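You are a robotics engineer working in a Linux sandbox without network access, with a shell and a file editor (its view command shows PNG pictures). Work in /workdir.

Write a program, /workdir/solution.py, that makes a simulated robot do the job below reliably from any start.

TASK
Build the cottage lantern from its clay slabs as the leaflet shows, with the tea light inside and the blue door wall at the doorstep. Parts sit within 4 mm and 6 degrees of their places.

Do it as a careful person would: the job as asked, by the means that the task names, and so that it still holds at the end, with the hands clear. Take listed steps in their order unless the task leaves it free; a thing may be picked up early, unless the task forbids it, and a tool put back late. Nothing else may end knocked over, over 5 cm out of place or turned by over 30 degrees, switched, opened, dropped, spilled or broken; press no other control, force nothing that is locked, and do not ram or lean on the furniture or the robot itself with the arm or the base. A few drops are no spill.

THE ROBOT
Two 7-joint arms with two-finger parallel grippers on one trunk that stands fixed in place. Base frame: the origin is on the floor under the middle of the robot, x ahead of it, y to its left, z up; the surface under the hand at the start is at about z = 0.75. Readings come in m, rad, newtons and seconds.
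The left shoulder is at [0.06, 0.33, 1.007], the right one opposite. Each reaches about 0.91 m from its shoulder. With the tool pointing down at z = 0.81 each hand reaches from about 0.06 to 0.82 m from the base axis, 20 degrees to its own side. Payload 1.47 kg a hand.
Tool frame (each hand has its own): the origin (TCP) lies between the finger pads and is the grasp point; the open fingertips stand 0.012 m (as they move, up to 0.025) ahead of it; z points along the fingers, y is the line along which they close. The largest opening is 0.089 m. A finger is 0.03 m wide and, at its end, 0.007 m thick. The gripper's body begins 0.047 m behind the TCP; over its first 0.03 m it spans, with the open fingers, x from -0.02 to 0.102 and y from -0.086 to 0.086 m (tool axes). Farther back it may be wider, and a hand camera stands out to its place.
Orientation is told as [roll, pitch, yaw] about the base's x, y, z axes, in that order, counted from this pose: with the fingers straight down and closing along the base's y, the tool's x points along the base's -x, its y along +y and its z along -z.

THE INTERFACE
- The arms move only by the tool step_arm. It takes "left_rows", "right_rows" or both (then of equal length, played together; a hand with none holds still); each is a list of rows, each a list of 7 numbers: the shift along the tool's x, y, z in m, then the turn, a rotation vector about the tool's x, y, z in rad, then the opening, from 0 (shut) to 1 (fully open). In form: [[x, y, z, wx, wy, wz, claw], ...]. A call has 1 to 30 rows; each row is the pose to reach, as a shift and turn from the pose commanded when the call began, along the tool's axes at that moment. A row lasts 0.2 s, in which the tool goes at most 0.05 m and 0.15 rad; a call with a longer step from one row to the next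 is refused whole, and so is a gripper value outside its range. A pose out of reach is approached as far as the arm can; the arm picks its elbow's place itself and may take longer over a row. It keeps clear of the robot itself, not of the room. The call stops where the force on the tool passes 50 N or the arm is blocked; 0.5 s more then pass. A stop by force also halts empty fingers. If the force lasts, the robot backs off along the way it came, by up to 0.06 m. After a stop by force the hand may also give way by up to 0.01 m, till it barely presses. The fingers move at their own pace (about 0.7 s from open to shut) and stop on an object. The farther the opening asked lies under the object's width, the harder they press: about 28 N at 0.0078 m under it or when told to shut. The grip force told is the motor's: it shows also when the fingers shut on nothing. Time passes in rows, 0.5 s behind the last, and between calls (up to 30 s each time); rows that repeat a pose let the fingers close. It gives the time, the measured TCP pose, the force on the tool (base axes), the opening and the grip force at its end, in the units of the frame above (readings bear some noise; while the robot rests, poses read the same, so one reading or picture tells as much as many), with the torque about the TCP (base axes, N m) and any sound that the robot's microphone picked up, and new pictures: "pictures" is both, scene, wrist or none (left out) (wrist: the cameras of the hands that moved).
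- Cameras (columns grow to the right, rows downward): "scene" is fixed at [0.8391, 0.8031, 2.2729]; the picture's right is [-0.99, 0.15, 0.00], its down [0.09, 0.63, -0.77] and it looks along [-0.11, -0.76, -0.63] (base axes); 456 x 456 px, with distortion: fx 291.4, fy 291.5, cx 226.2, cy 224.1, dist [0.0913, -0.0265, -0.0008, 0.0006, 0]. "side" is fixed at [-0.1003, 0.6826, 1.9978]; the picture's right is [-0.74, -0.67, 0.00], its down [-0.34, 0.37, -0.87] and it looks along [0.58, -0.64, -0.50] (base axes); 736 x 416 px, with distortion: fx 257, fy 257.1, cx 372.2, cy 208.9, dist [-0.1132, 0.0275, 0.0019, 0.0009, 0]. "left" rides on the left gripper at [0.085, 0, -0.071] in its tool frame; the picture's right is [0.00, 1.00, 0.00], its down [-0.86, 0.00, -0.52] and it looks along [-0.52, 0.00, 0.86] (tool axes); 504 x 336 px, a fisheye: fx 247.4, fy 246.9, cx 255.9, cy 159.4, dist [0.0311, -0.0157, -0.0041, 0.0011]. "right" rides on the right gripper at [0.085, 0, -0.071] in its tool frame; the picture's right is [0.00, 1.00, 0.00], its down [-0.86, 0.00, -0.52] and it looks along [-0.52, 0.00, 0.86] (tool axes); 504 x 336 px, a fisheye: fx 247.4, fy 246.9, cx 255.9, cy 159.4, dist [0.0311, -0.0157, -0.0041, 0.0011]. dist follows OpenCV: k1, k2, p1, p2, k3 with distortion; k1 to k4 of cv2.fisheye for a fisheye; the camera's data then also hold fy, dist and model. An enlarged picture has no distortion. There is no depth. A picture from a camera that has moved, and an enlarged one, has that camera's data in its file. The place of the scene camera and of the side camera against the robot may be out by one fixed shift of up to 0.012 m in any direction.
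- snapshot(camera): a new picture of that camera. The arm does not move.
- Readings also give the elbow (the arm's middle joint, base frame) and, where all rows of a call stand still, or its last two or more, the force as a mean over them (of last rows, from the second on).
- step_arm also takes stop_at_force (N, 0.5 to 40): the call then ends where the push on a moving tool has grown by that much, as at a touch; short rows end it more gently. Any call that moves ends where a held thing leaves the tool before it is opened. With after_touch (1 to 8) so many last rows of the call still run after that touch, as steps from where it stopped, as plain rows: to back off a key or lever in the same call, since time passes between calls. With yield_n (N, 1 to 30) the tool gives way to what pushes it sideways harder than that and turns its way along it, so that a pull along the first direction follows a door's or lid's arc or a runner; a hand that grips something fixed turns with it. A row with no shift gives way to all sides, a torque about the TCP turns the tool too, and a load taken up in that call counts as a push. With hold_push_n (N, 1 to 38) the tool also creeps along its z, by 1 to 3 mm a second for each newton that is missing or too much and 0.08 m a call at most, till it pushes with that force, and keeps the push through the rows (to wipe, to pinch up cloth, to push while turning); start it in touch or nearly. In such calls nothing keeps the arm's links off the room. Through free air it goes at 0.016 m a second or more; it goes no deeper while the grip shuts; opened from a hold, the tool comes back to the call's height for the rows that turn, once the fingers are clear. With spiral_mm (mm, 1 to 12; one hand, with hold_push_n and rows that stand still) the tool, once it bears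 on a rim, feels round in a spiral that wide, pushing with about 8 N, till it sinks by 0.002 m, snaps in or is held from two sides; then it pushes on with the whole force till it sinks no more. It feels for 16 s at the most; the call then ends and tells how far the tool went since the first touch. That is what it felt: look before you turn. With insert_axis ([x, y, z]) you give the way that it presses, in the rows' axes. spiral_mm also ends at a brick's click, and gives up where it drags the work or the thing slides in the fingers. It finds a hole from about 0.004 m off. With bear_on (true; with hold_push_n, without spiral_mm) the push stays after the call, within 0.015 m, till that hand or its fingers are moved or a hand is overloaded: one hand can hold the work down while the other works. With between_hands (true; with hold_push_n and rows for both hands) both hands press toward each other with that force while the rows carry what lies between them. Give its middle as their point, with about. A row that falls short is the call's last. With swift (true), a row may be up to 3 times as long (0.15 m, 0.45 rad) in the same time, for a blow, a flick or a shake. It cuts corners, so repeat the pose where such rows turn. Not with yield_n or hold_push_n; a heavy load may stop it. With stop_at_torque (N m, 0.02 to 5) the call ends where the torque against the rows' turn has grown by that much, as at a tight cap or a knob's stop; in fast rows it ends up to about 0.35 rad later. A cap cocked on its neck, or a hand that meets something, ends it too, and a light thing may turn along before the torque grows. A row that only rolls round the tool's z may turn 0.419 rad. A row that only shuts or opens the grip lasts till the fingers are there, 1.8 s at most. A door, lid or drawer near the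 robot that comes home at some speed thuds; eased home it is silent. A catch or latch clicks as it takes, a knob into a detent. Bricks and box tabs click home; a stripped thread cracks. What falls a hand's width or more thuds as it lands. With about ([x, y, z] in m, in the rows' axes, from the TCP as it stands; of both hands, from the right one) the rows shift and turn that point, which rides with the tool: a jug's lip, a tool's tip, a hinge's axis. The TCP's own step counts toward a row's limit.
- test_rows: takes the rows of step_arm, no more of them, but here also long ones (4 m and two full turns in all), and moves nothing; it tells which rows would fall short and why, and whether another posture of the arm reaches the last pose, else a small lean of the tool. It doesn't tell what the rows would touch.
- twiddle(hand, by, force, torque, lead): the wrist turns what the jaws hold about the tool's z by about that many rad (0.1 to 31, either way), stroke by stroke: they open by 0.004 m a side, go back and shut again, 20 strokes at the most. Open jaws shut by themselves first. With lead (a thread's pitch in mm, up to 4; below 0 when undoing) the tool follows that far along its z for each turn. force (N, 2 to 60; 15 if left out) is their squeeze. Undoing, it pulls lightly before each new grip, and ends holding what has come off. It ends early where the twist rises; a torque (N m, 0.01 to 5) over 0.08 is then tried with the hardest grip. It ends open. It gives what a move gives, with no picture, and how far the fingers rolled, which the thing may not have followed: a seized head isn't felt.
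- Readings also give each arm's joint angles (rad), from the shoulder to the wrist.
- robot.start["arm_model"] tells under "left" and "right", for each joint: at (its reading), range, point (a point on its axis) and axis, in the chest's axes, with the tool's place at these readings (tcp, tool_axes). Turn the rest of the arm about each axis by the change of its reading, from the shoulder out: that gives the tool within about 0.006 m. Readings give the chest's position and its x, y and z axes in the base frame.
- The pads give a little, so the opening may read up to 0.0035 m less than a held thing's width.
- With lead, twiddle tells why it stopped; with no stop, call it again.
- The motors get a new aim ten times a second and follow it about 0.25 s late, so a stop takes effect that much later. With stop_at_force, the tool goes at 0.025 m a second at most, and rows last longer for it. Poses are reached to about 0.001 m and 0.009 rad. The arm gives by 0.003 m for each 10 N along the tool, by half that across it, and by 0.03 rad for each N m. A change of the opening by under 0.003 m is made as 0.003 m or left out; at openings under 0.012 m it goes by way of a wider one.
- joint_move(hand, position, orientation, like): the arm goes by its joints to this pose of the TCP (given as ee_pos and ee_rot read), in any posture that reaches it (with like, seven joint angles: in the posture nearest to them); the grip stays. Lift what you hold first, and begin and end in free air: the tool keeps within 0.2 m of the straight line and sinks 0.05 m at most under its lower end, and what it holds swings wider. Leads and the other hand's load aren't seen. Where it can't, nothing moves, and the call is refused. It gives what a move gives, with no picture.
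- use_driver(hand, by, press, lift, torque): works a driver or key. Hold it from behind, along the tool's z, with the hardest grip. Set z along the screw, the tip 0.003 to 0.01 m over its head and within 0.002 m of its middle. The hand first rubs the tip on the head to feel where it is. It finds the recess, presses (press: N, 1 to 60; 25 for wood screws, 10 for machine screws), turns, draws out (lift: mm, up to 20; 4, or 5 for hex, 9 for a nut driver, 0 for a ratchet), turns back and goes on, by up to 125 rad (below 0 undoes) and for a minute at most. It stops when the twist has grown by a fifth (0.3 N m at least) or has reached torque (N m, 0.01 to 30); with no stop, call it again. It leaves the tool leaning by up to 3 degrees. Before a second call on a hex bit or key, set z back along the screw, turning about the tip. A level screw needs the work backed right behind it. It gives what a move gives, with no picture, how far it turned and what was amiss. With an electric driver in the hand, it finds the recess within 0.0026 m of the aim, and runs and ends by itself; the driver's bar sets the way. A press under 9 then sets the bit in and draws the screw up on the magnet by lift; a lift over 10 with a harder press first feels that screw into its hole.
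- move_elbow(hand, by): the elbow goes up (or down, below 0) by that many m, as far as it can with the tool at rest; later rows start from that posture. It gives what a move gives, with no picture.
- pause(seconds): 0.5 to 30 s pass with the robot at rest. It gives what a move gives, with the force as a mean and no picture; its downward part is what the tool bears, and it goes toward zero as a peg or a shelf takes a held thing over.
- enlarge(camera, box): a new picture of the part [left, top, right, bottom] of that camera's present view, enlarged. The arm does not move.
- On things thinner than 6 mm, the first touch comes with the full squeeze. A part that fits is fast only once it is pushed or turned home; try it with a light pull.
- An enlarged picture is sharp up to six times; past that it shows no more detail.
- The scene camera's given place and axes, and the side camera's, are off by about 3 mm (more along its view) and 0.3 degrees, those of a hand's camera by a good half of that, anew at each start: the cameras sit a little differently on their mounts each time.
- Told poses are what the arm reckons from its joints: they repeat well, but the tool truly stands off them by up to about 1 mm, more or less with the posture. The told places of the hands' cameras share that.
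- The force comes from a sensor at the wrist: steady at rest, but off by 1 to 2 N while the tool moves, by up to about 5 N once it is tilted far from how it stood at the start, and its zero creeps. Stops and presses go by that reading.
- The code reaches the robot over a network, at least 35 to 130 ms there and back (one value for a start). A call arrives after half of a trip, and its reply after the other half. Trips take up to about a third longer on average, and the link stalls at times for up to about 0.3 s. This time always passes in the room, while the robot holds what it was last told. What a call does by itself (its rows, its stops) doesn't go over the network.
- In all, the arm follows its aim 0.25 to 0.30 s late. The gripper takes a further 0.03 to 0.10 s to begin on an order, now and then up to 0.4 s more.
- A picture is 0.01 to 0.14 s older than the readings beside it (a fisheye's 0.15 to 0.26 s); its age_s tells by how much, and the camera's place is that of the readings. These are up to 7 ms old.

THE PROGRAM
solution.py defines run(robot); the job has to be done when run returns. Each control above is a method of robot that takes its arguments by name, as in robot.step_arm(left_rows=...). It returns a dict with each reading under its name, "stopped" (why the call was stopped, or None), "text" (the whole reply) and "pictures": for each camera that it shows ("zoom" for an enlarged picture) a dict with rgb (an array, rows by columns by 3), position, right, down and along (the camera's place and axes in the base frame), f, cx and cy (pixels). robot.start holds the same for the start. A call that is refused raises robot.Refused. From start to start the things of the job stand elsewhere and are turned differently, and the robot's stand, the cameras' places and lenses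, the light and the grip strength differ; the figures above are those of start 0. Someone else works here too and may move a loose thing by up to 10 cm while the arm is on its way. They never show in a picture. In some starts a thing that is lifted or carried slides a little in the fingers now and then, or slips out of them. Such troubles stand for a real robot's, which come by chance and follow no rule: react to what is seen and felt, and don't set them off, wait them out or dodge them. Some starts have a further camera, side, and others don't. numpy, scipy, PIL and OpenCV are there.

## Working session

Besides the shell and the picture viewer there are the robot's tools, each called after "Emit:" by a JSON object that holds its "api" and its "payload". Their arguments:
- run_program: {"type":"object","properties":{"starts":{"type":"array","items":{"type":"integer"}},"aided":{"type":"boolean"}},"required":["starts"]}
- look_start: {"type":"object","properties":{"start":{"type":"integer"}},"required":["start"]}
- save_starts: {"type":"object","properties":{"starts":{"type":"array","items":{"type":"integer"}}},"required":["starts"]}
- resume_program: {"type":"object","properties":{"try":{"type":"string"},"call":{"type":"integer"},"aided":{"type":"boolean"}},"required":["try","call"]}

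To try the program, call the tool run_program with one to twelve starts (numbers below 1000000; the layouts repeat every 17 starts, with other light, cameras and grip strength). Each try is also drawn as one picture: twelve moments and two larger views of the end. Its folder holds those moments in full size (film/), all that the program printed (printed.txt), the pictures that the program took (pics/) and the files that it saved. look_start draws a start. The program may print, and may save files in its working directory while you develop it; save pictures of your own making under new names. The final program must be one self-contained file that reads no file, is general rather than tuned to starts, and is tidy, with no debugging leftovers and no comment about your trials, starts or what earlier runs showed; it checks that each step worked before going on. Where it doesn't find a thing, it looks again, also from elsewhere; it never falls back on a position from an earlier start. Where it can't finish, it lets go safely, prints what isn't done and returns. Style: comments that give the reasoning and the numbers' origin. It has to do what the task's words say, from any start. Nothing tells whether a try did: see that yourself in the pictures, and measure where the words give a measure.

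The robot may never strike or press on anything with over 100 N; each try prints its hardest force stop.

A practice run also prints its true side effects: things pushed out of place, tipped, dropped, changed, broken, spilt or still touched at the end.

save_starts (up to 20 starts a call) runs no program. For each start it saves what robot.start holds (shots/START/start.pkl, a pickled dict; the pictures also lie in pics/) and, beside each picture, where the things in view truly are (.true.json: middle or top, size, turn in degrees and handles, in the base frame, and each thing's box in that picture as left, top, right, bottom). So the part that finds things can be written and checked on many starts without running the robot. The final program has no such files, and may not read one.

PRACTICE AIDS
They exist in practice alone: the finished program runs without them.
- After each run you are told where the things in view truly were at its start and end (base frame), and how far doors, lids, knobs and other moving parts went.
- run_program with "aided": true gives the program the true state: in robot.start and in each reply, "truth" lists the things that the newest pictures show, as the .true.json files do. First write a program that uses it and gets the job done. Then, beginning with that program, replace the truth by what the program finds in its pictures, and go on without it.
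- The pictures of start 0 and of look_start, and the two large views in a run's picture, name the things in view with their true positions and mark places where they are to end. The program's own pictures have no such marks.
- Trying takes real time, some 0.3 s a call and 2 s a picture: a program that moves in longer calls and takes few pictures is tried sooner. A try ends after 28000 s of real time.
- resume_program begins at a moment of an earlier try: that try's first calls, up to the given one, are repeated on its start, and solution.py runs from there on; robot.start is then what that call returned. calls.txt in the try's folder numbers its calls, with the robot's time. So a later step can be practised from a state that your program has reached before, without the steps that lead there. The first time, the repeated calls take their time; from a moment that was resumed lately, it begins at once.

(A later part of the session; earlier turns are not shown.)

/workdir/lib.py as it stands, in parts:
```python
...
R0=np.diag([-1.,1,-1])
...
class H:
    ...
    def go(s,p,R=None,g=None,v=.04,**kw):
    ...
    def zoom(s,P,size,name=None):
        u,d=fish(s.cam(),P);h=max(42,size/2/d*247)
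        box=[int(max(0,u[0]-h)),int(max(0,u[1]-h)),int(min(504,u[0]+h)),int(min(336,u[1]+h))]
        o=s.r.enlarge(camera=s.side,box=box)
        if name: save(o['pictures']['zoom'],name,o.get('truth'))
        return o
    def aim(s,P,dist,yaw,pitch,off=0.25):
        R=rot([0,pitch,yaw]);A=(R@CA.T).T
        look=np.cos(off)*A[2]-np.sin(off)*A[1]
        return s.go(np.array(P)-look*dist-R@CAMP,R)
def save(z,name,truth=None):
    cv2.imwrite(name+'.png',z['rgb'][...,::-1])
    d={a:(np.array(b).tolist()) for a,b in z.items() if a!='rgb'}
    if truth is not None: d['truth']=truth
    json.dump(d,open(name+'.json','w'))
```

View /workdir/v/a.png

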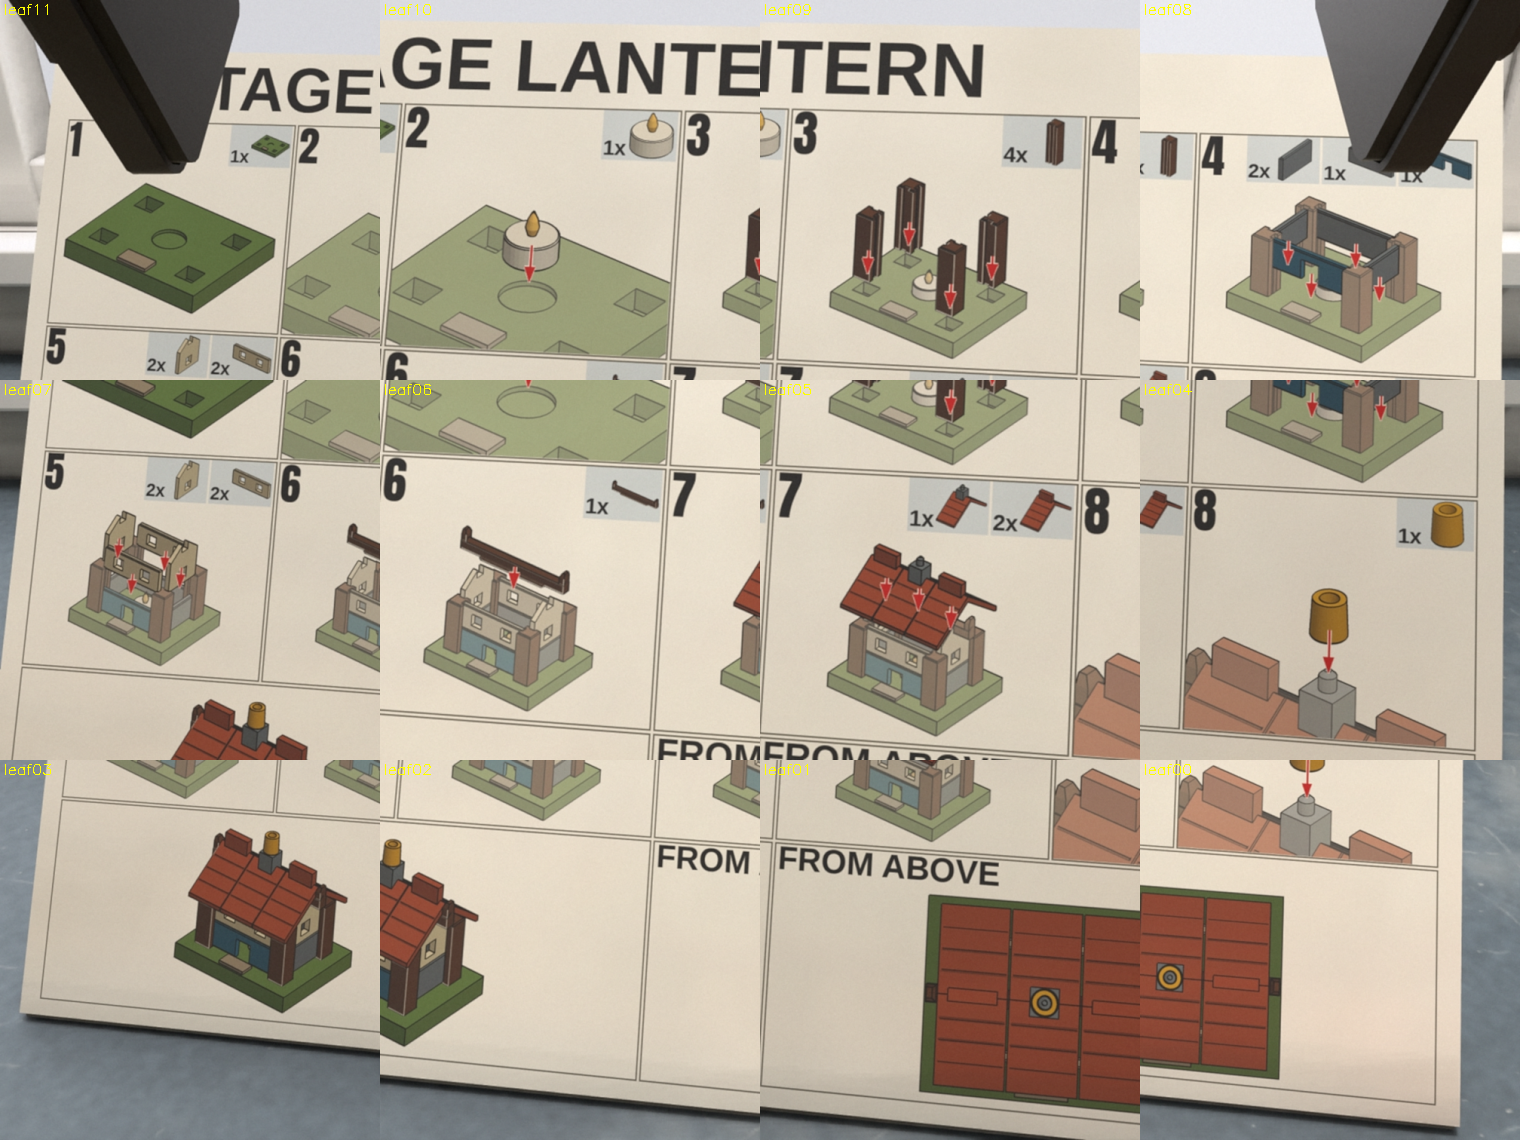

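View /workdir/v/b.png

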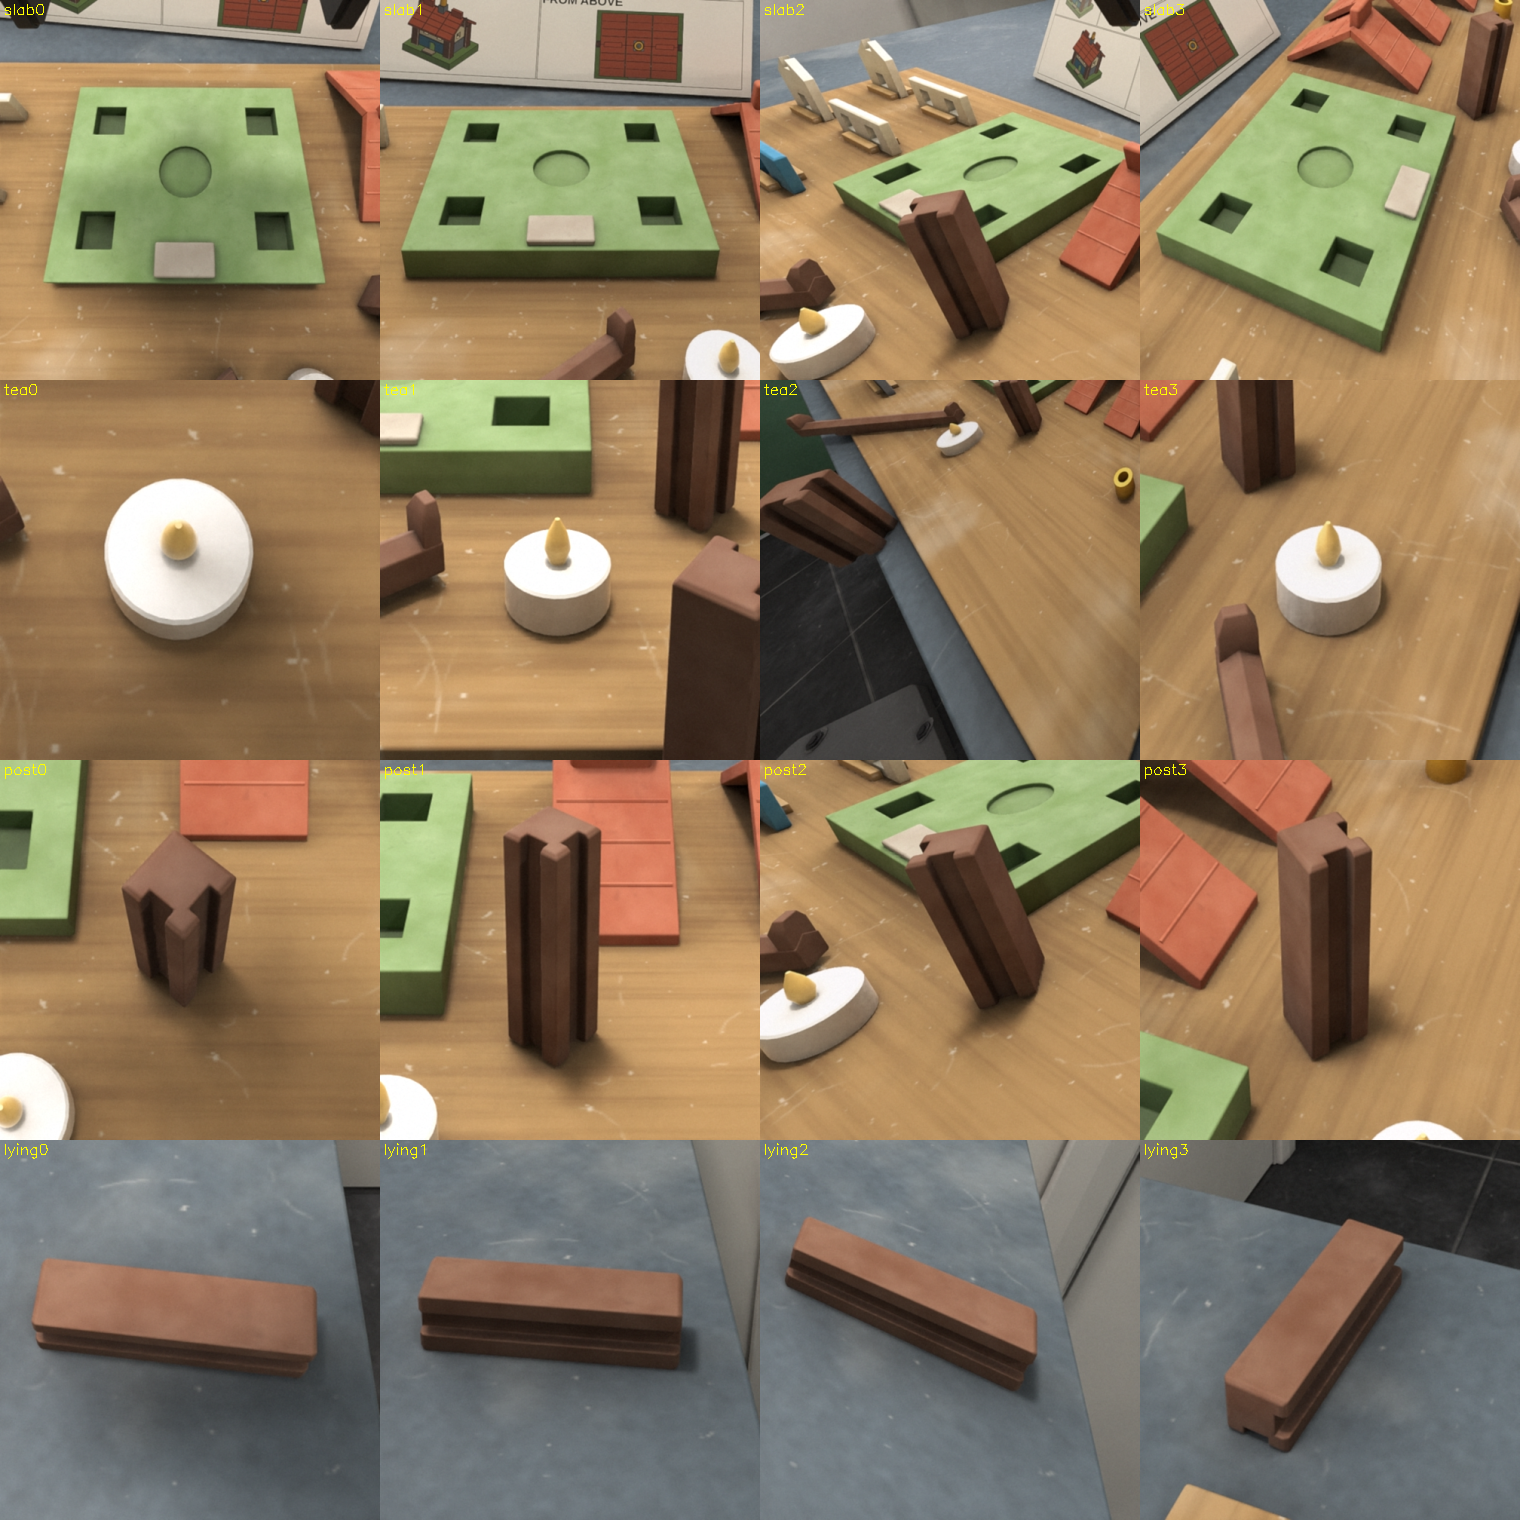

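View /workdir/v/c.png

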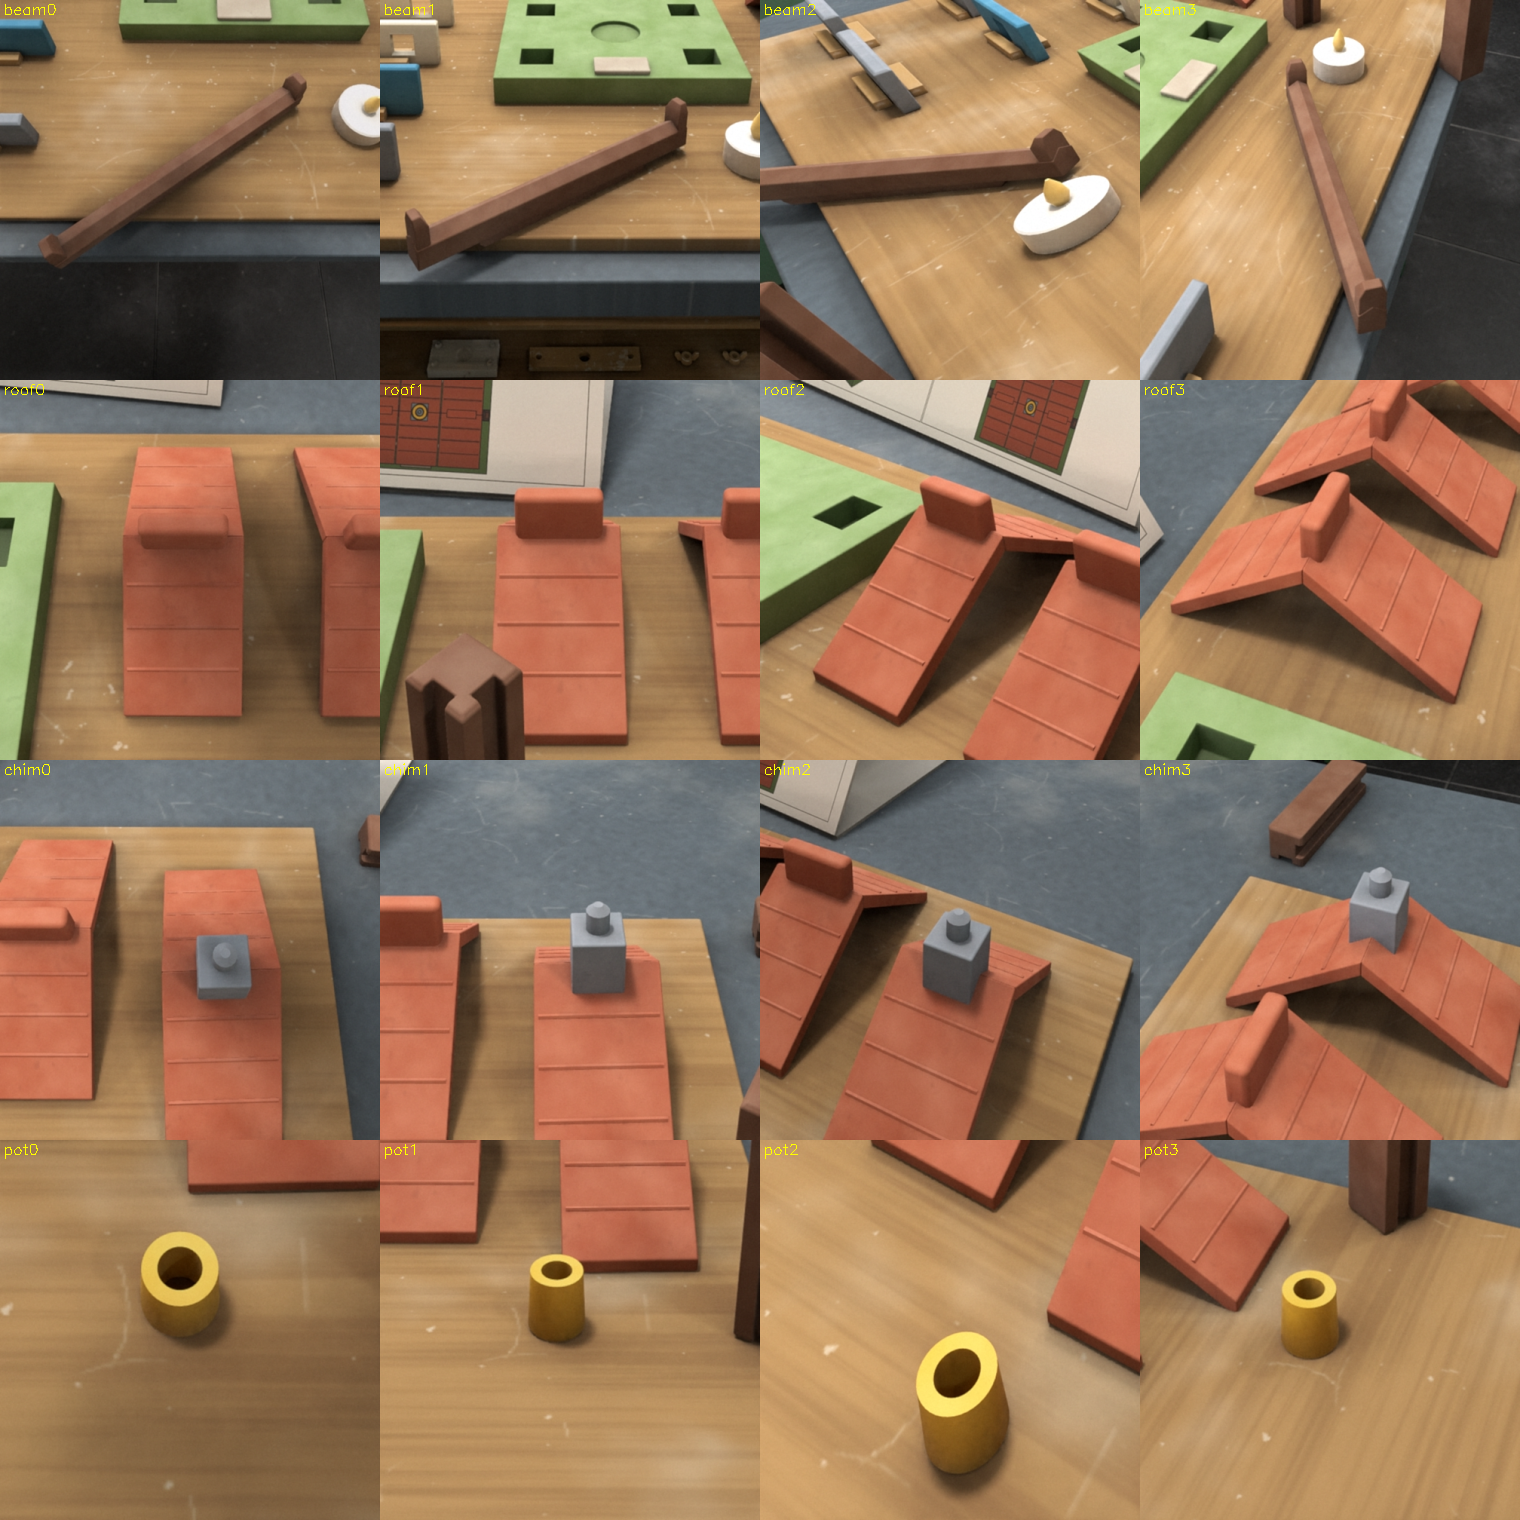

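View /workdir/v/d.png

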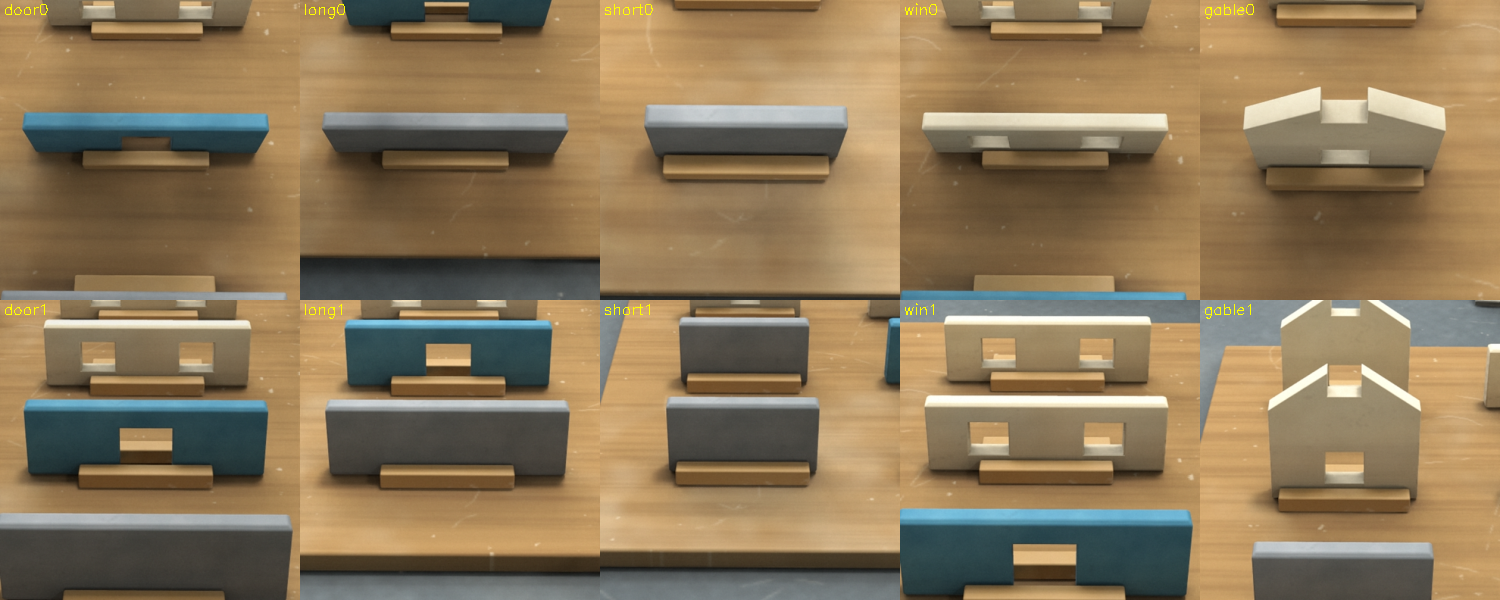

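```bash
cd /workdir/runs/003_start0; python3 -c "
import json
for n in ['pot0','chim0','lying0','slab0']:
    d=json.load(open(n+'.json'));print(n,{k:v for k,v in d.items() if k!='truth'})
    for t in d.get('truth',[]): print('   ',t)
"; ls pics | head -20; grep -n "" printed.txt | sed -n '1,50p' | awk '{print}' | cut -c1-110 | grep -v "None.*\[[ -]*0\.[0-9 ]*[ -]*0\.[0-9 ]*[ -]*0\.[0-9 ]*\] \[" | head -30
```

```text
pot0 {'position': [0.4528, -0.3853, 1.0287], 'right': [0.0032, 1.0, 0.0018], 'down': [0.8565, -0.0037, 0.5161], 'along': [0.5161, -0.0001, -0.8565], 'f': 1365.7, 'cx': 257.1, 'cy': 616.8, 'age_s': 0.228}
    {'name': 'green floor slab', 'centre': [0.62, -0.076, 0.773], 'size': [0.184, 0.148, 0.026], 'yaw': -90.0, 'tilt': 0, 'foot_top_z': [0.76, 0.786]}
    {'name': 'battery tea light', 'centre': [0.481, -0.153, 0.778], 'size': [0.038, 0.038, 0.036], 'yaw': 165.0, 'tilt': 0, 'foot_top_z': [0.76, 0.796]}
    {'name': 'brown corner post', 'centre': [0.532, -0.466, 0.806], 'size': [0.024, 0.024, 0.092], 'yaw': -31.0, 'tilt': 0, 'foot_top_z': [0.76, 0.852]}
    {'name': 'brown corner post', 'centre': [0.397, -0.199, 0.796], 'size': [0.024, 0.024, 0.092], 'yaw': 54.0, 'tilt': 0, 'foot_top_z': [0.75, 0.842]}
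    {'name': 'brown corner post', 'centre': [0.535, -0.21, 0.806], 'size': [0.024, 0.024, 0.092], 'yaw': -40.0, 'tilt': 0, 'foot_top_z': [0.76, 0.852]}
    {'name': 'brown corner post', 'centre': [0.718, -0.551, 0.762], 'size': [0.024, 0.024, 0.092], 'yaw': -7.0, 'tilt': 90, 'foot_top_z': [0.75, 0.774]}
    {'name': 'door wall', 'centre': [0.537, 0.119, 0.779], 'size': [0.108, 0.008, 0.038], 'yaw': -90.0, 'tilt': 0, 'foot_top_z': [0.76, 0.798]}
    {'name': 'long grey wall', 'centre': [0.467, 0.12, 0.779], 'size': [0.108, 0.008, 0.038], 'yaw': -90.0, 'tilt': 0, 'foot_top_z': [0.76, 0.798]}
    {'name': 'short grey wall', 'centre': [0.467, 0.25, 0.779], 'size': [0.068, 0.008, 0.038], 'yaw': -90.0, 'tilt': 0, 'foot_top_z': [0.76, 0.798]}
    {'name': 'short grey wall', 'centre': [0.537, 0.249, 0.779], 'size': [0.068, 0.008, 0.038], 'yaw': -90.0, 'tilt': 0, 'foot_top_z': [0.76, 0.798]}
    {'name': 'window wall', 'centre': [0.607, 0.119, 0.779], 'size': [0.108, 0.008, 0.038], 'yaw': -90.0, 'tilt': 0, 'foot_top_z': [0.76, 0.798]}
    {'name': 'window wall', 'centre': [0.677, 0.118, 0.779], 'size': [0.108, 0.008, 0.038], 'yaw': -90.0, 'tilt': 0, 'foot_top_z': [0.76, 0.798]}
    {'name': 'gable wall', 'centre': [0.607, 0.249, 0.795], 'size': [0.068, 0.008, 0.071], 'yaw': -90.0, 'tilt': 0, 'foot_top_z': [0.76, 0.831]}
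    {'name': 'gable wall', 'centre': [0.677, 0.248, 0.795], 'size': [0.068, 0.008, 0.071], 'yaw': -90.0, 'tilt': 0, 'foot_top_z': [0.76, 0.831]}
    {'name': 'ridge beam', 'centre': [0.445, -0.033, 0.778], 'size': [0.182, 0.014, 0.036], 'yaw': -56.0, 'tilt': 0, 'foot_top_z': [0.76, 0.796]}
    {'name': 'crested roof piece', 'centre': [0.655, -0.236, 0.795], 'size': [0.054, 0.136, 0.071], 'yaw': -90.0, 'tilt': 0, 'foot_top_z': [0.76, 0.831]}
chim0 {'position': [0.5782, -0.3964, 1.0688], 'right': [0.003, 1.0, 0.0], 'down': [0.857, -0.0026, 0.5154], 'along': [0.5154, -0.0015, -0.857], 'f': 744.3, 'cx': 253.2, 'cy': 468.0, 'age_s': 0.222}
    {'name': 'green floor slab', 'centre': [0.62, -0.076, 0.773], 'size': [0.184, 0.148, 0.026], 'yaw': -90.0, 'tilt': 0, 'foot_top_z': [0.76, 0.786]}
    {'name': 'battery tea light', 'centre': [0.481, -0.153, 0.778], 'size': [0.038, 0.038, 0.036], 'yaw': 165.0, 'tilt': 0, 'foot_top_z': [0.76, 0.796]}
    {'name': 'brown corner post', 'centre': [0.532, -0.466, 0.806], 'size': [0.024, 0.024, 0.092], 'yaw': -31.0, 'tilt': 0, 'foot_top_z': [0.76, 0.852]}
    {'name': 'brown corner post', 'centre': [0.397, -0.199, 0.796], 'size': [0.024, 0.024, 0.092], 'yaw': 54.0, 'tilt': 0, 'foot_top_z': [0.75, 0.842]}
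    {'name': 'brown corner post', 'centre': [0.535, -0.21, 0.806], 'size': [0.024, 0.024, 0.092], 'yaw': -40.0, 'tilt': 0, 'foot_top_z': [0.76, 0.852]}
    {'name': 'brown corner post', 'centre': [0.718, -0.551, 0.762], 'size': [0.024, 0.024, 0.092], 'yaw': -7.0, 'tilt': 90, 'foot_top_z': [0.75, 0.774]}
    {'name': 'door wall', 'centre': [0.537, 0.119, 0.779], 'size': [0.108, 0.008, 0.038], 'yaw': -90.0, 'tilt': 0, 'foot_top_z': [0.76, 0.798]}
    {'name': 'long grey wall', 'centre': [0.467, 0.12, 0.779], 'size': [0.108, 0.008, 0.038], 'yaw': -90.0, 'tilt': 0, 'foot_top_z': [0.76, 0.798]}
    {'name': 'short grey wall', 'centre': [0.467, 0.25, 0.779], 'size': [0.068, 0.008, 0.038], 'yaw': -90.0, 'tilt': 0, 'foot_top_z': [0.76, 0.798]}
    {'name': 'short grey wall', 'centre': [0.537, 0.249, 0.779], 'size': [0.068, 0.008, 0.038], 'yaw': -90.0, 'tilt': 0, 'foot_top_z': [0.76, 0.798]}
    {'name': 'window wall', 'centre': [0.607, 0.119, 0.779], 'size': [0.108, 0.008, 0.038], 'yaw': -90.0, 'tilt': 0, 'foot_top_z': [0.76, 0.798]}
    {'name': 'window wall', 'centre': [0.677, 0.118, 0.779], 'size': [0.108, 0.008, 0.038], 'yaw': -90.0, 'tilt': 0, 'foot_top_z': [0.76, 0.798]}
    {'name': 'gable wall', 'centre': [0.607, 0.249, 0.795], 'size': [0.068, 0.008, 0.071], 'yaw': -90.0, 'tilt': 0, 'foot_top_z': [0.76, 0.831]}
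    {'name': 'gable wall', 'centre': [0.677, 0.248, 0.795], 'size': [0.068, 0.008, 0.071], 'yaw': -90.0, 'tilt': 0, 'foot_top_z': [0.76, 0.831]}
    {'name': 'ridge beam', 'centre': [0.445, -0.033, 0.778], 'size': [0.182, 0.014, 0.036], 'yaw': -56.0, 'tilt': 0, 'foot_top_z': [0.76, 0.796]}
    {'name': 'crested roof piece', 'centre': [0.655, -0.236, 0.795], 'size': [0.054, 0.136, 0.071], 'yaw': -90.0, 'tilt': 0, 'foot_top_z': [0.76, 0.831]}
lying0 {'position': [0.6189, -0.531, 1.0244], 'right': [-0.0008, 1.0, -0.0004], 'down': [0.8547, 0.0009, 0.5192], 'along': [0.5192, 0.0001, -0.8547], 'f': 1092.8, 'cx': 336.3, 'cy': 464.5, 'age_s': 0.204}
    {'name': 'green floor slab', 'centre': [0.62, -0.076, 0.773], 'size': [0.184, 0.148, 0.026], 'yaw': -90.0, 'tilt': 0, 'foot_top_z': [0.76, 0.786]}
    {'name': 'battery tea light', 'centre': [0.481, -0.153, 0.778], 'size': [0.038, 0.038, 0.036], 'yaw': 165.0, 'tilt': 0, 'foot_top_z': [0.76, 0.796]}
    {'name': 'brown corner post', 'centre': [0.532, -0.466, 0.806], 'size': [0.024, 0.024, 0.092], 'yaw': -31.0, 'tilt': 0, 'foot_top_z': [0.76, 0.852]}
    {'name': 'brown corner post', 'centre': [0.397, -0.199, 0.796], 'size': [0.024, 0.024, 0.092], 'yaw': 54.0, 'tilt': 0, 'foot_top_z': [0.75, 0.842]}
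    {'name': 'brown corner post', 'centre': [0.535, -0.21, 0.806], 'size': [0.024, 0.024, 0.092], 'yaw': -40.0, 'tilt': 0, 'foot_top_z': [0.76, 0.852]}
    {'name': 'brown corner post', 'centre': [0.718, -0.551, 0.762], 'size': [0.024, 0.024, 0.092], 'yaw': -7.0, 'tilt': 90, 'foot_top_z': [0.75, 0.774]}
    {'name': 'door wall', 'centre': [0.537, 0.119, 0.779], 'size': [0.108, 0.008, 0.038], 'yaw': -90.0, 'tilt': 0, 'foot_top_z': [0.76, 0.798]}
    {'name': 'long grey wall', 'centre': [0.467, 0.12, 0.779], 'size': [0.108, 0.008, 0.038], 'yaw': -90.0, 'tilt': 0, 'foot_top_z': [0.76, 0.798]}
    {'name': 'short grey wall', 'centre': [0.467, 0.25, 0.779], 'size': [0.068, 0.008, 0.038], 'yaw': -90.0, 'tilt': 0, 'foot_top_z': [0.76, 0.798]}
    {'name': 'short grey wall', 'centre': [0.537, 0.249, 0.779], 'size': [0.068, 0.008, 0.038], 'yaw': -90.0, 'tilt': 0, 'foot_top_z': [0.76, 0.798]}
    {'name': 'window wall', 'centre': [0.607, 0.119, 0.779], 'size': [0.108, 0.008, 0.038], 'yaw': -90.0, 'tilt': 0, 'foot_top_z': [0.76, 0.798]}
    {'name': 'window wall', 'centre': [0.677, 0.118, 0.779], 'size': [0.108, 0.008, 0.038], 'yaw': -90.0, 'tilt': 0, 'foot_top_z': [0.76, 0.798]}
    {'name': 'gable wall', 'centre': [0.607, 0.249, 0.795], 'size': [0.068, 0.008, 0.071], 'yaw': -90.0, 'tilt': 0, 'foot_top_z': [0.76, 0.831]}
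    {'name': 'gable wall', 'centre': [0.677, 0.248, 0.795], 'size': [0.068, 0.008, 0.071], 'yaw': -90.0, 'tilt': 0, 'foot_top_z': [0.76, 0.831]}
    {'name': 'ridge beam', 'centre': [0.445, -0.033, 0.778], 'size': [0.182, 0.014, 0.036], 'yaw': -56.0, 'tilt': 0, 'foot_top_z': [0.76, 0.796]}
    {'name': 'crested roof piece', 'centre': [0.655, -0.236, 0.795], 'size': [0.054, 0.136, 0.071], 'yaw': -90.0, 'tilt': 0, 'foot_top_z': [0.76, 0.831]}
slab0 {'position': [0.543, -0.076, 1.038], 'right': [0.0011, 1.0, -0.002], 'down': [0.8568, 0.0001, 0.5156], 'along': [0.5156, -0.0022, -0.8568], 'f': 456.5, 'cx': 252.8, 'cy': 388.2, 'age_s': 0.222}
    {'name': 'green floor slab', 'centre': [0.62, -0.076, 0.773], 'size': [0.184, 0.148, 0.026], 'yaw': -90.0, 'tilt': 0, 'foot_top_z': [0.76, 0.786]}
    {'name': 'battery tea light', 'centre': [0.481, -0.153, 0.778], 'size': [0.038, 0.038, 0.036], 'yaw': 165.0, 'tilt': 0, 'foot_top_z': [0.76, 0.796]}
    {'name': 'brown corner post', 'centre': [0.532, -0.466, 0.806], 'size': [0.024, 0.024, 0.092], 'yaw': -31.0, 'tilt': 0, 'foot_top_z': [0.76, 0.852]}
    {'name': 'brown corner post', 'centre': [0.397, -0.199, 0.796], 'size': [0.024, 0.024, 0.092], 'yaw': 54.0, 'tilt': 0, 'foot_top_z': [0.75, 0.842]}
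    {'name': 'brown corner post', 'centre': [0.535, -0.21, 0.806], 'size': [0.024, 0.024, 0.092], 'yaw': -40.0, 'tilt': 0, 'foot_top_z': [0.76, 0.852]}
    {'name': 'brown corner post', 'centre': [0.718, -0.551, 0.762], 'size': [0.024, 0.024, 0.092], 'yaw': -7.0, 'tilt': 90, 'foot_top_z': [0.75, 0.774]}
    {'name': 'door wall', 'centre': [0.537, 0.119, 0.779], 'size': [0.108, 0.008, 0.038], 'yaw': -90.0, 'tilt': 0, 'foot_top_z': [0.76, 0.798]}
    {'name': 'long grey wall', 'centre': [0.467, 0.12, 0.779], 'size': [0.108, 0.008, 0.038], 'yaw': -90.0, 'tilt': 0, 'foot_top_z': [0.76, 0.798]}
    {'name': 'short grey wall', 'centre': [0.467, 0.25, 0.779], 'size': [0.068, 0.008, 0.038], 'yaw': -90.0, 'tilt': 0, 'foot_top_z': [0.76, 0.798]}
    {'name': 'short grey wall', 'centre': [0.537, 0.249, 0.779], 'size': [0.068, 0.008, 0.038], 'yaw': -90.0, 'tilt': 0, 'foot_top_z': [0.76, 0.798]}
    {'name': 'window wall', 'centre': [0.607, 0.119, 0.779], 'size': [0.108, 0.008, 0.038], 'yaw': -90.0, 'tilt': 0, 'foot_top_z': [0.76, 0.798]}
    {'name': 'window wall', 'centre': [0.677, 0.118, 0.779], 'size': [0.108, 0.008, 0.038], 'yaw': -90.0, 'tilt': 0, 'foot_top_z': [0.76, 0.798]}
    {'name': 'gable wall', 'centre': [0.607, 0.249, 0.795], 'size': [0.068, 0.008, 0.071], 'yaw': -90.0, 'tilt': 0, 'foot_top_z': [0.76, 0.831]}
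    {'name': 'gable wall', 'centre': [0.677, 0.248, 0.795], 'size': [0.068, 0.008, 0.071], 'yaw': -90.0, 'tilt': 0, 'foot_top_z': [0.76, 0.831]}
    {'name': 'ridge beam', 'centre': [0.445, -0.033, 0.778], 'size': [0.182, 0.014, 0.036], 'yaw': -56.0, 'tilt': 0, 'foot_top_z': [0.76, 0.796]}
    {'name': 'crested roof piece', 'centre': [0.655, -0.236, 0.795], 'size': [0.054, 0.136, 0.071], 'yaw': -90.0, 'tilt': 0, 'foot_top_z': [0.76, 0.831]}
000_left.json
000_left.png
000_right.json
000_right.png
000_scene.json
000_scene.png
000_side.json
000_side.png
002_right.json
002_right.png
003_zoom.json
003_zoom.png
005_zoom.json
005_zoom.png
006_zoom.json
006_zoom.png
007_zoom.json
007_zoom.png
008_zoom.json
008_zoom.png
5:10.4 None [0.6272, -0.077, 0.9798] [-0.1 -1.  -0.2] [0.0, -0.2, 0.1] 0.0888
17:29.1 None [0.5363, -0.3852, 0.9801] [-1.  -0.2  0.1] [0.0, -0.1, 0.1] 0.0888
18:32.1 None [0.7023, -0.5319, 0.9535] [-23.   19.1   3.9] [0.0, -0.4, 0.0] 0.0888
19:33.1 None [0.7022, -0.5303, 0.9644] [ -0.1   1.6 -15.6] [0.0, -0.1, 0.4] 0.0888
20:37.6 None [0.4362, -0.076, 1.0074] [ 1.7  0.  -0.6] [0.0, 0.1, 0.3] 0.0888
21:38.7 None [0.4362, -0.076, 1.0074] [ 1.7  0.  -0.6] [0.1, 0.0, 0.4] 0.0888
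22:40.4 None [0.2972, -0.1522, 1.0052] [ 1.7  0.8 -0.8] [0.0, 0.1, 0.2] 0.0888
23:41.5 None [0.2973, -0.1522, 1.0054] [ 1.8  0.8 -0.6] [0.0, -0.1, 0.3] 0.0888
24:43.0 None [0.3507, -0.2099, 1.0338] [ 1.2  0.1 -0.2] [-0.1, -0.1, 0.3] 0.0888
25:44.2 None [0.3506, -0.2097, 1.0336] [ 1.1  0.3 -0.4] [-0.1, 0.0, 0.3] 0.0888
26:46.2 None [0.2617, -0.0324, 1.006] [2.2 0.6 0. ] [0.0, -0.2, 0.3] 0.0888
27:47.4 None [0.2617, -0.0324, 1.006] [2.2 0.6 0. ] [0.1, -0.1, 0.3] 0.0888
28:50.0 None [0.4711, -0.2366, 1.0224] [ 1.6 -0.6 -0.6] [-0.2, 0.0, 0.3] 0.0888
29:51.2 None [0.4709, -0.2363, 1.0224] [ 1.4 -0.3 -0.6] [-0.3, -0.1, 0.3] 0.0888
36:62.4 None [0.553, -0.4436, 1.002] [ -39.5 -208.1  -23.4] [0.3, 0.3, 0.3] 0.0888
37:63.5 None [0.553, -0.4449, 1.0015] [ 0.  -1.3 -0.5] [-0.3, -0.3, 0.3] 0.0888
38:64.4 None [0.553, -0.4449, 1.0015] [  99.5 -132.4  -21.9] [-0.1, -0.3, 0.4] 0.0888
40:66.4 None [0.553, -0.4449, 1.0015] [ 45.5 -75.4 -49.9] [-0.2, -0.2, 0.4] 0.0888
42:68.6 None [0.5513, -0.4415, 1.0017] [ 133.8 -249.   -21.7] [0.0, -0.2, 0.4] 0.0888
44:70.7 None [0.5513, -0.4416, 1.0017] [-76.2 -46.1 -38.7] [0.0, -0.1, 0.4] 0.0888
46:72.7 None [0.5513, -0.4416, 1.0017] [-76.2 113.9 -53.7] [-0.1, -0.2, 0.1] 0.0888
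48:74.7 None [0.5513, -0.4416, 1.0017] [ 48.8 102.9 -13.7] [0.0, -0.1, 0.3] 0.0888
50:76.9 None [0.5513, -0.4416, 1.0017] [-139.2  268.9   -5.7] [-0.3, 0.0, 0.3] 0.0888
```

```bash
cd /workdir; cat >> lib.py <<'EOF'

def rodr(a,t):
    x,y,z=a;c,s=np.cos(t),np.sin(t);C=1-c
    return np.array([[c+x*x*C,x*y*C-z*s,x*z*C+y*s],[y*x*C+z*s,c+y*y*C,y*z*C-x*s],[z*x*C-y*s,z*y*C+x*s,c+z*z*C]])
class Kin:
    def __init__(s,start,side):
        m=start['arm_model'][side];C=np.array(start['chest axes']).T;c=np.array(start['chest position'])
        s.q0=np.array(m['at']);s.lo,s.hi=np.array(m['range']).T
        s.pt=np.array(m['point'])@C.T+c;s.ax=np.array(m['axis'])@C.T;s.ax/=np.linalg.norm(s.ax,axis=1)[:,None]
        s.p=C@np.array(m['tcp'])+c;s.R=C@np.array(m['tool_axes']).T
    def fk(s,q):
        R=np.eye(3);t=np.zeros(3);P=[];A=[]
        for i in range(7):
            P.append(R@s.pt[i]+t);A.append(R@s.ax[i])
            Ri=rodr(s.ax[i],q[i]-s.q0[i]);t=t+R@(s.pt[i]-Ri@s.pt[i]);R=R@Ri
        return R@s.p+t,R@s.R,np.array(P),np.array(A)
    def ik(s,p,R,q):
        q=q.copy()
        for it in range(100):
            a,B,P,A=s.fk(q);e=np.r_[p-a,.3*Rot.from_matrix(R@B.T).as_rotvec()]
            if np.linalg.norm(e)<2e-4: return q
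            J=np.vstack([np.cross(A,a-P).T,.3*A.T])
            d=J.T@np.linalg.solve(J@J.T+1e-3*np.eye(6),e);d*=min(1,.3/np.abs(d).max())
            q=np.clip(q+d,s.lo+.05,s.hi-.05)
def rpy(R): return [float(v) for v in Rot.from_matrix(R@R0).as_euler('xyz')]
def frame(z,x):
    z=np.array(z,float);z/=np.linalg.norm(z);x=np.array(x,float);x-=z*(x@z);x/=np.linalg.norm(x)
    return np.array([x,np.cross(z,x),z]).T
def jm(h,p,R,like=None):
    kw={} if like is None else dict(like=[float(v) for v in like])
    o=h.r.joint_move(hand=h.side,position=[float(v) for v in p],orientation=rpy(R),**kw)
    h.p=np.array(p,float);h.R=R;h.o=o
    print('jm',o['time'],o['stopped'],o[h.side+'_ee_pos'],o[h.side+'_joint angles'])
    return o
EOF
python3 -c "
from lib import *
import pickle
np.set_printoptions(precision=4,suppress=True)
for st in (0,3):
  s=pickle.load(open(f'shots/{st}/start.pkl','rb'))
  for side in ('left','right'):
    k=Kin(s,side);p,R,P,A=k.fk(np.zeros(7));print(side,p,'\n',R.T[0],R.T[2]);print(np.hstack([P,A]))
"
cat > solution.py <<'EOF'
import sys; sys.path.insert(0,'/workdir')
from lib import *
def run(robot):
    r=H(robot,'right');l=H(robot,'left')
    # reach along several rays
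    for h in (r,l):
        for tgt in ([.9,-.33,.81],[.75,.2,.81],[.9,-.33,.9]):
            t=np.array(tgt)*([1,1,1] if h is r else [1,-1,1]);d=h.R.T@(t-h.p)
            o=robot.test_rows(**{h.side+'_rows':[[*map(float,d*(.3+.7*k/29)),0,0,0,1] for k in range(30)]})
            print({k:v for k,v in o.items() if k not in('truth','pictures')})
    l.go([.4,.25,1.15])
    r.go([.42,-.2,1.1])
    Rh=frame([0,1,0],[0,0,1])
    r.go([.45,-.1,1.0],Rh)
    for j,(roll,gs) in enumerate([(0,(1,.5,.25,0)),(np.pi/2,(0,1)),(np.pi,(1,.25,0))]):
        r.go(r.p,Rh@rodr([0,0,1],roll))
        for g in gs:
            r.go(r.p,g=g);o=r.go(r.p)
            print(o['right_ee_rot'],o['right_joint angles'])
            l.aim(r.p-Rh[:,2]*.06,.30,np.pi/2,0,off=.45)
            for nm,P,sz in(('all',r.p-Rh[:,2]*.1,.3),('tip',r.p-Rh[:,2]*.01,.11)):
                z=l.zoom(P,sz);save(z['pictures']['zoom'],f'g{nm}_{j}_{g}',dict(p=o['right_ee_pos'],rot=o['right_ee_rot'],w=o['right_width']))
EOF
```

```text
left [-0.0412  0.3302  1.8893] 
 [-1.     -0.0002 -0.    ] [-0.      0.0002  1.    ]
[[ 0.0599  0.3301  1.007   0.      0.     -1.    ]
 [ 0.0599  0.3301  1.007  -0.0003  1.      0.    ]
 [ 0.0598  0.3301  1.3     0.0001  0.     -1.    ]
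 [ 0.1123  0.3302  1.3    -0.0003  1.     -0.    ]
 [ 0.0348  0.3301  1.6425  0.0001 -0.0001 -1.    ]
 [ 0.0348  0.3301  1.6425 -0.0002  1.     -0.0001]
 [-0.0412  0.3302  1.7395  0.     -0.0002 -1.    ]]
right [-0.0409 -0.3299  1.8893] 
 [-1.     -0.0004 -0.0001] [-0.0001  0.0001  1.    ]
[[ 0.0601 -0.3299  1.007   0.      0.      1.    ]
 [ 0.0601 -0.3299  1.007  -0.0004  1.      0.    ]
 [ 0.0601 -0.3299  1.3    -0.0001 -0.      1.    ]
 [ 0.1126 -0.3299  1.3001 -0.0004  1.     -0.    ]
 [ 0.0351 -0.3299  1.6426 -0.0001  0.0001  1.    ]
 [ 0.0351 -0.3299  1.6426 -0.0004  1.     -0.    ]
 [-0.0409 -0.3299  1.7395 -0.0001  0.0001  1.    ]]
left [-0.0411  0.3299  1.8894] 
 [-1.     -0.0004  0.0001] [0.0001 0.     1.    ]
[[ 0.0599  0.33    1.007   0.      0.     -1.    ]
 [ 0.0599  0.33    1.007  -0.0004  1.      0.    ]
 [ 0.0599  0.3301  1.3     0.      0.     -1.    ]
 [ 0.1124  0.3301  1.3    -0.0003  1.      0.    ]
 [ 0.0348  0.33    1.6426  0.      0.0001 -1.    ]
 [ 0.0348  0.33    1.6426 -0.0004  1.      0.    ]
 [-0.0411  0.33    1.7396 -0.0001 -0.     -1.    ]]
right [-0.0409 -0.33    1.8893] 
 [-1.     -0.0004 -0.0001] [-0.0001 -0.      1.    ]
[[ 0.0601 -0.33    1.007   0.      0.      1.    ]
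 [ 0.0601 -0.33    1.007  -0.0004  1.      0.    ]
 [ 0.0601 -0.33    1.3     0.      0.      1.    ]
 [ 0.1126 -0.3299  1.3    -0.0005  1.      0.    ]
 [ 0.0351 -0.33    1.6425  0.     -0.      1.    ]
 [ 0.0351 -0.33    1.6425 -0.0005  1.      0.0001]
 [-0.0409 -0.33    1.7395 -0.0001 -0.      1.    ]]
```

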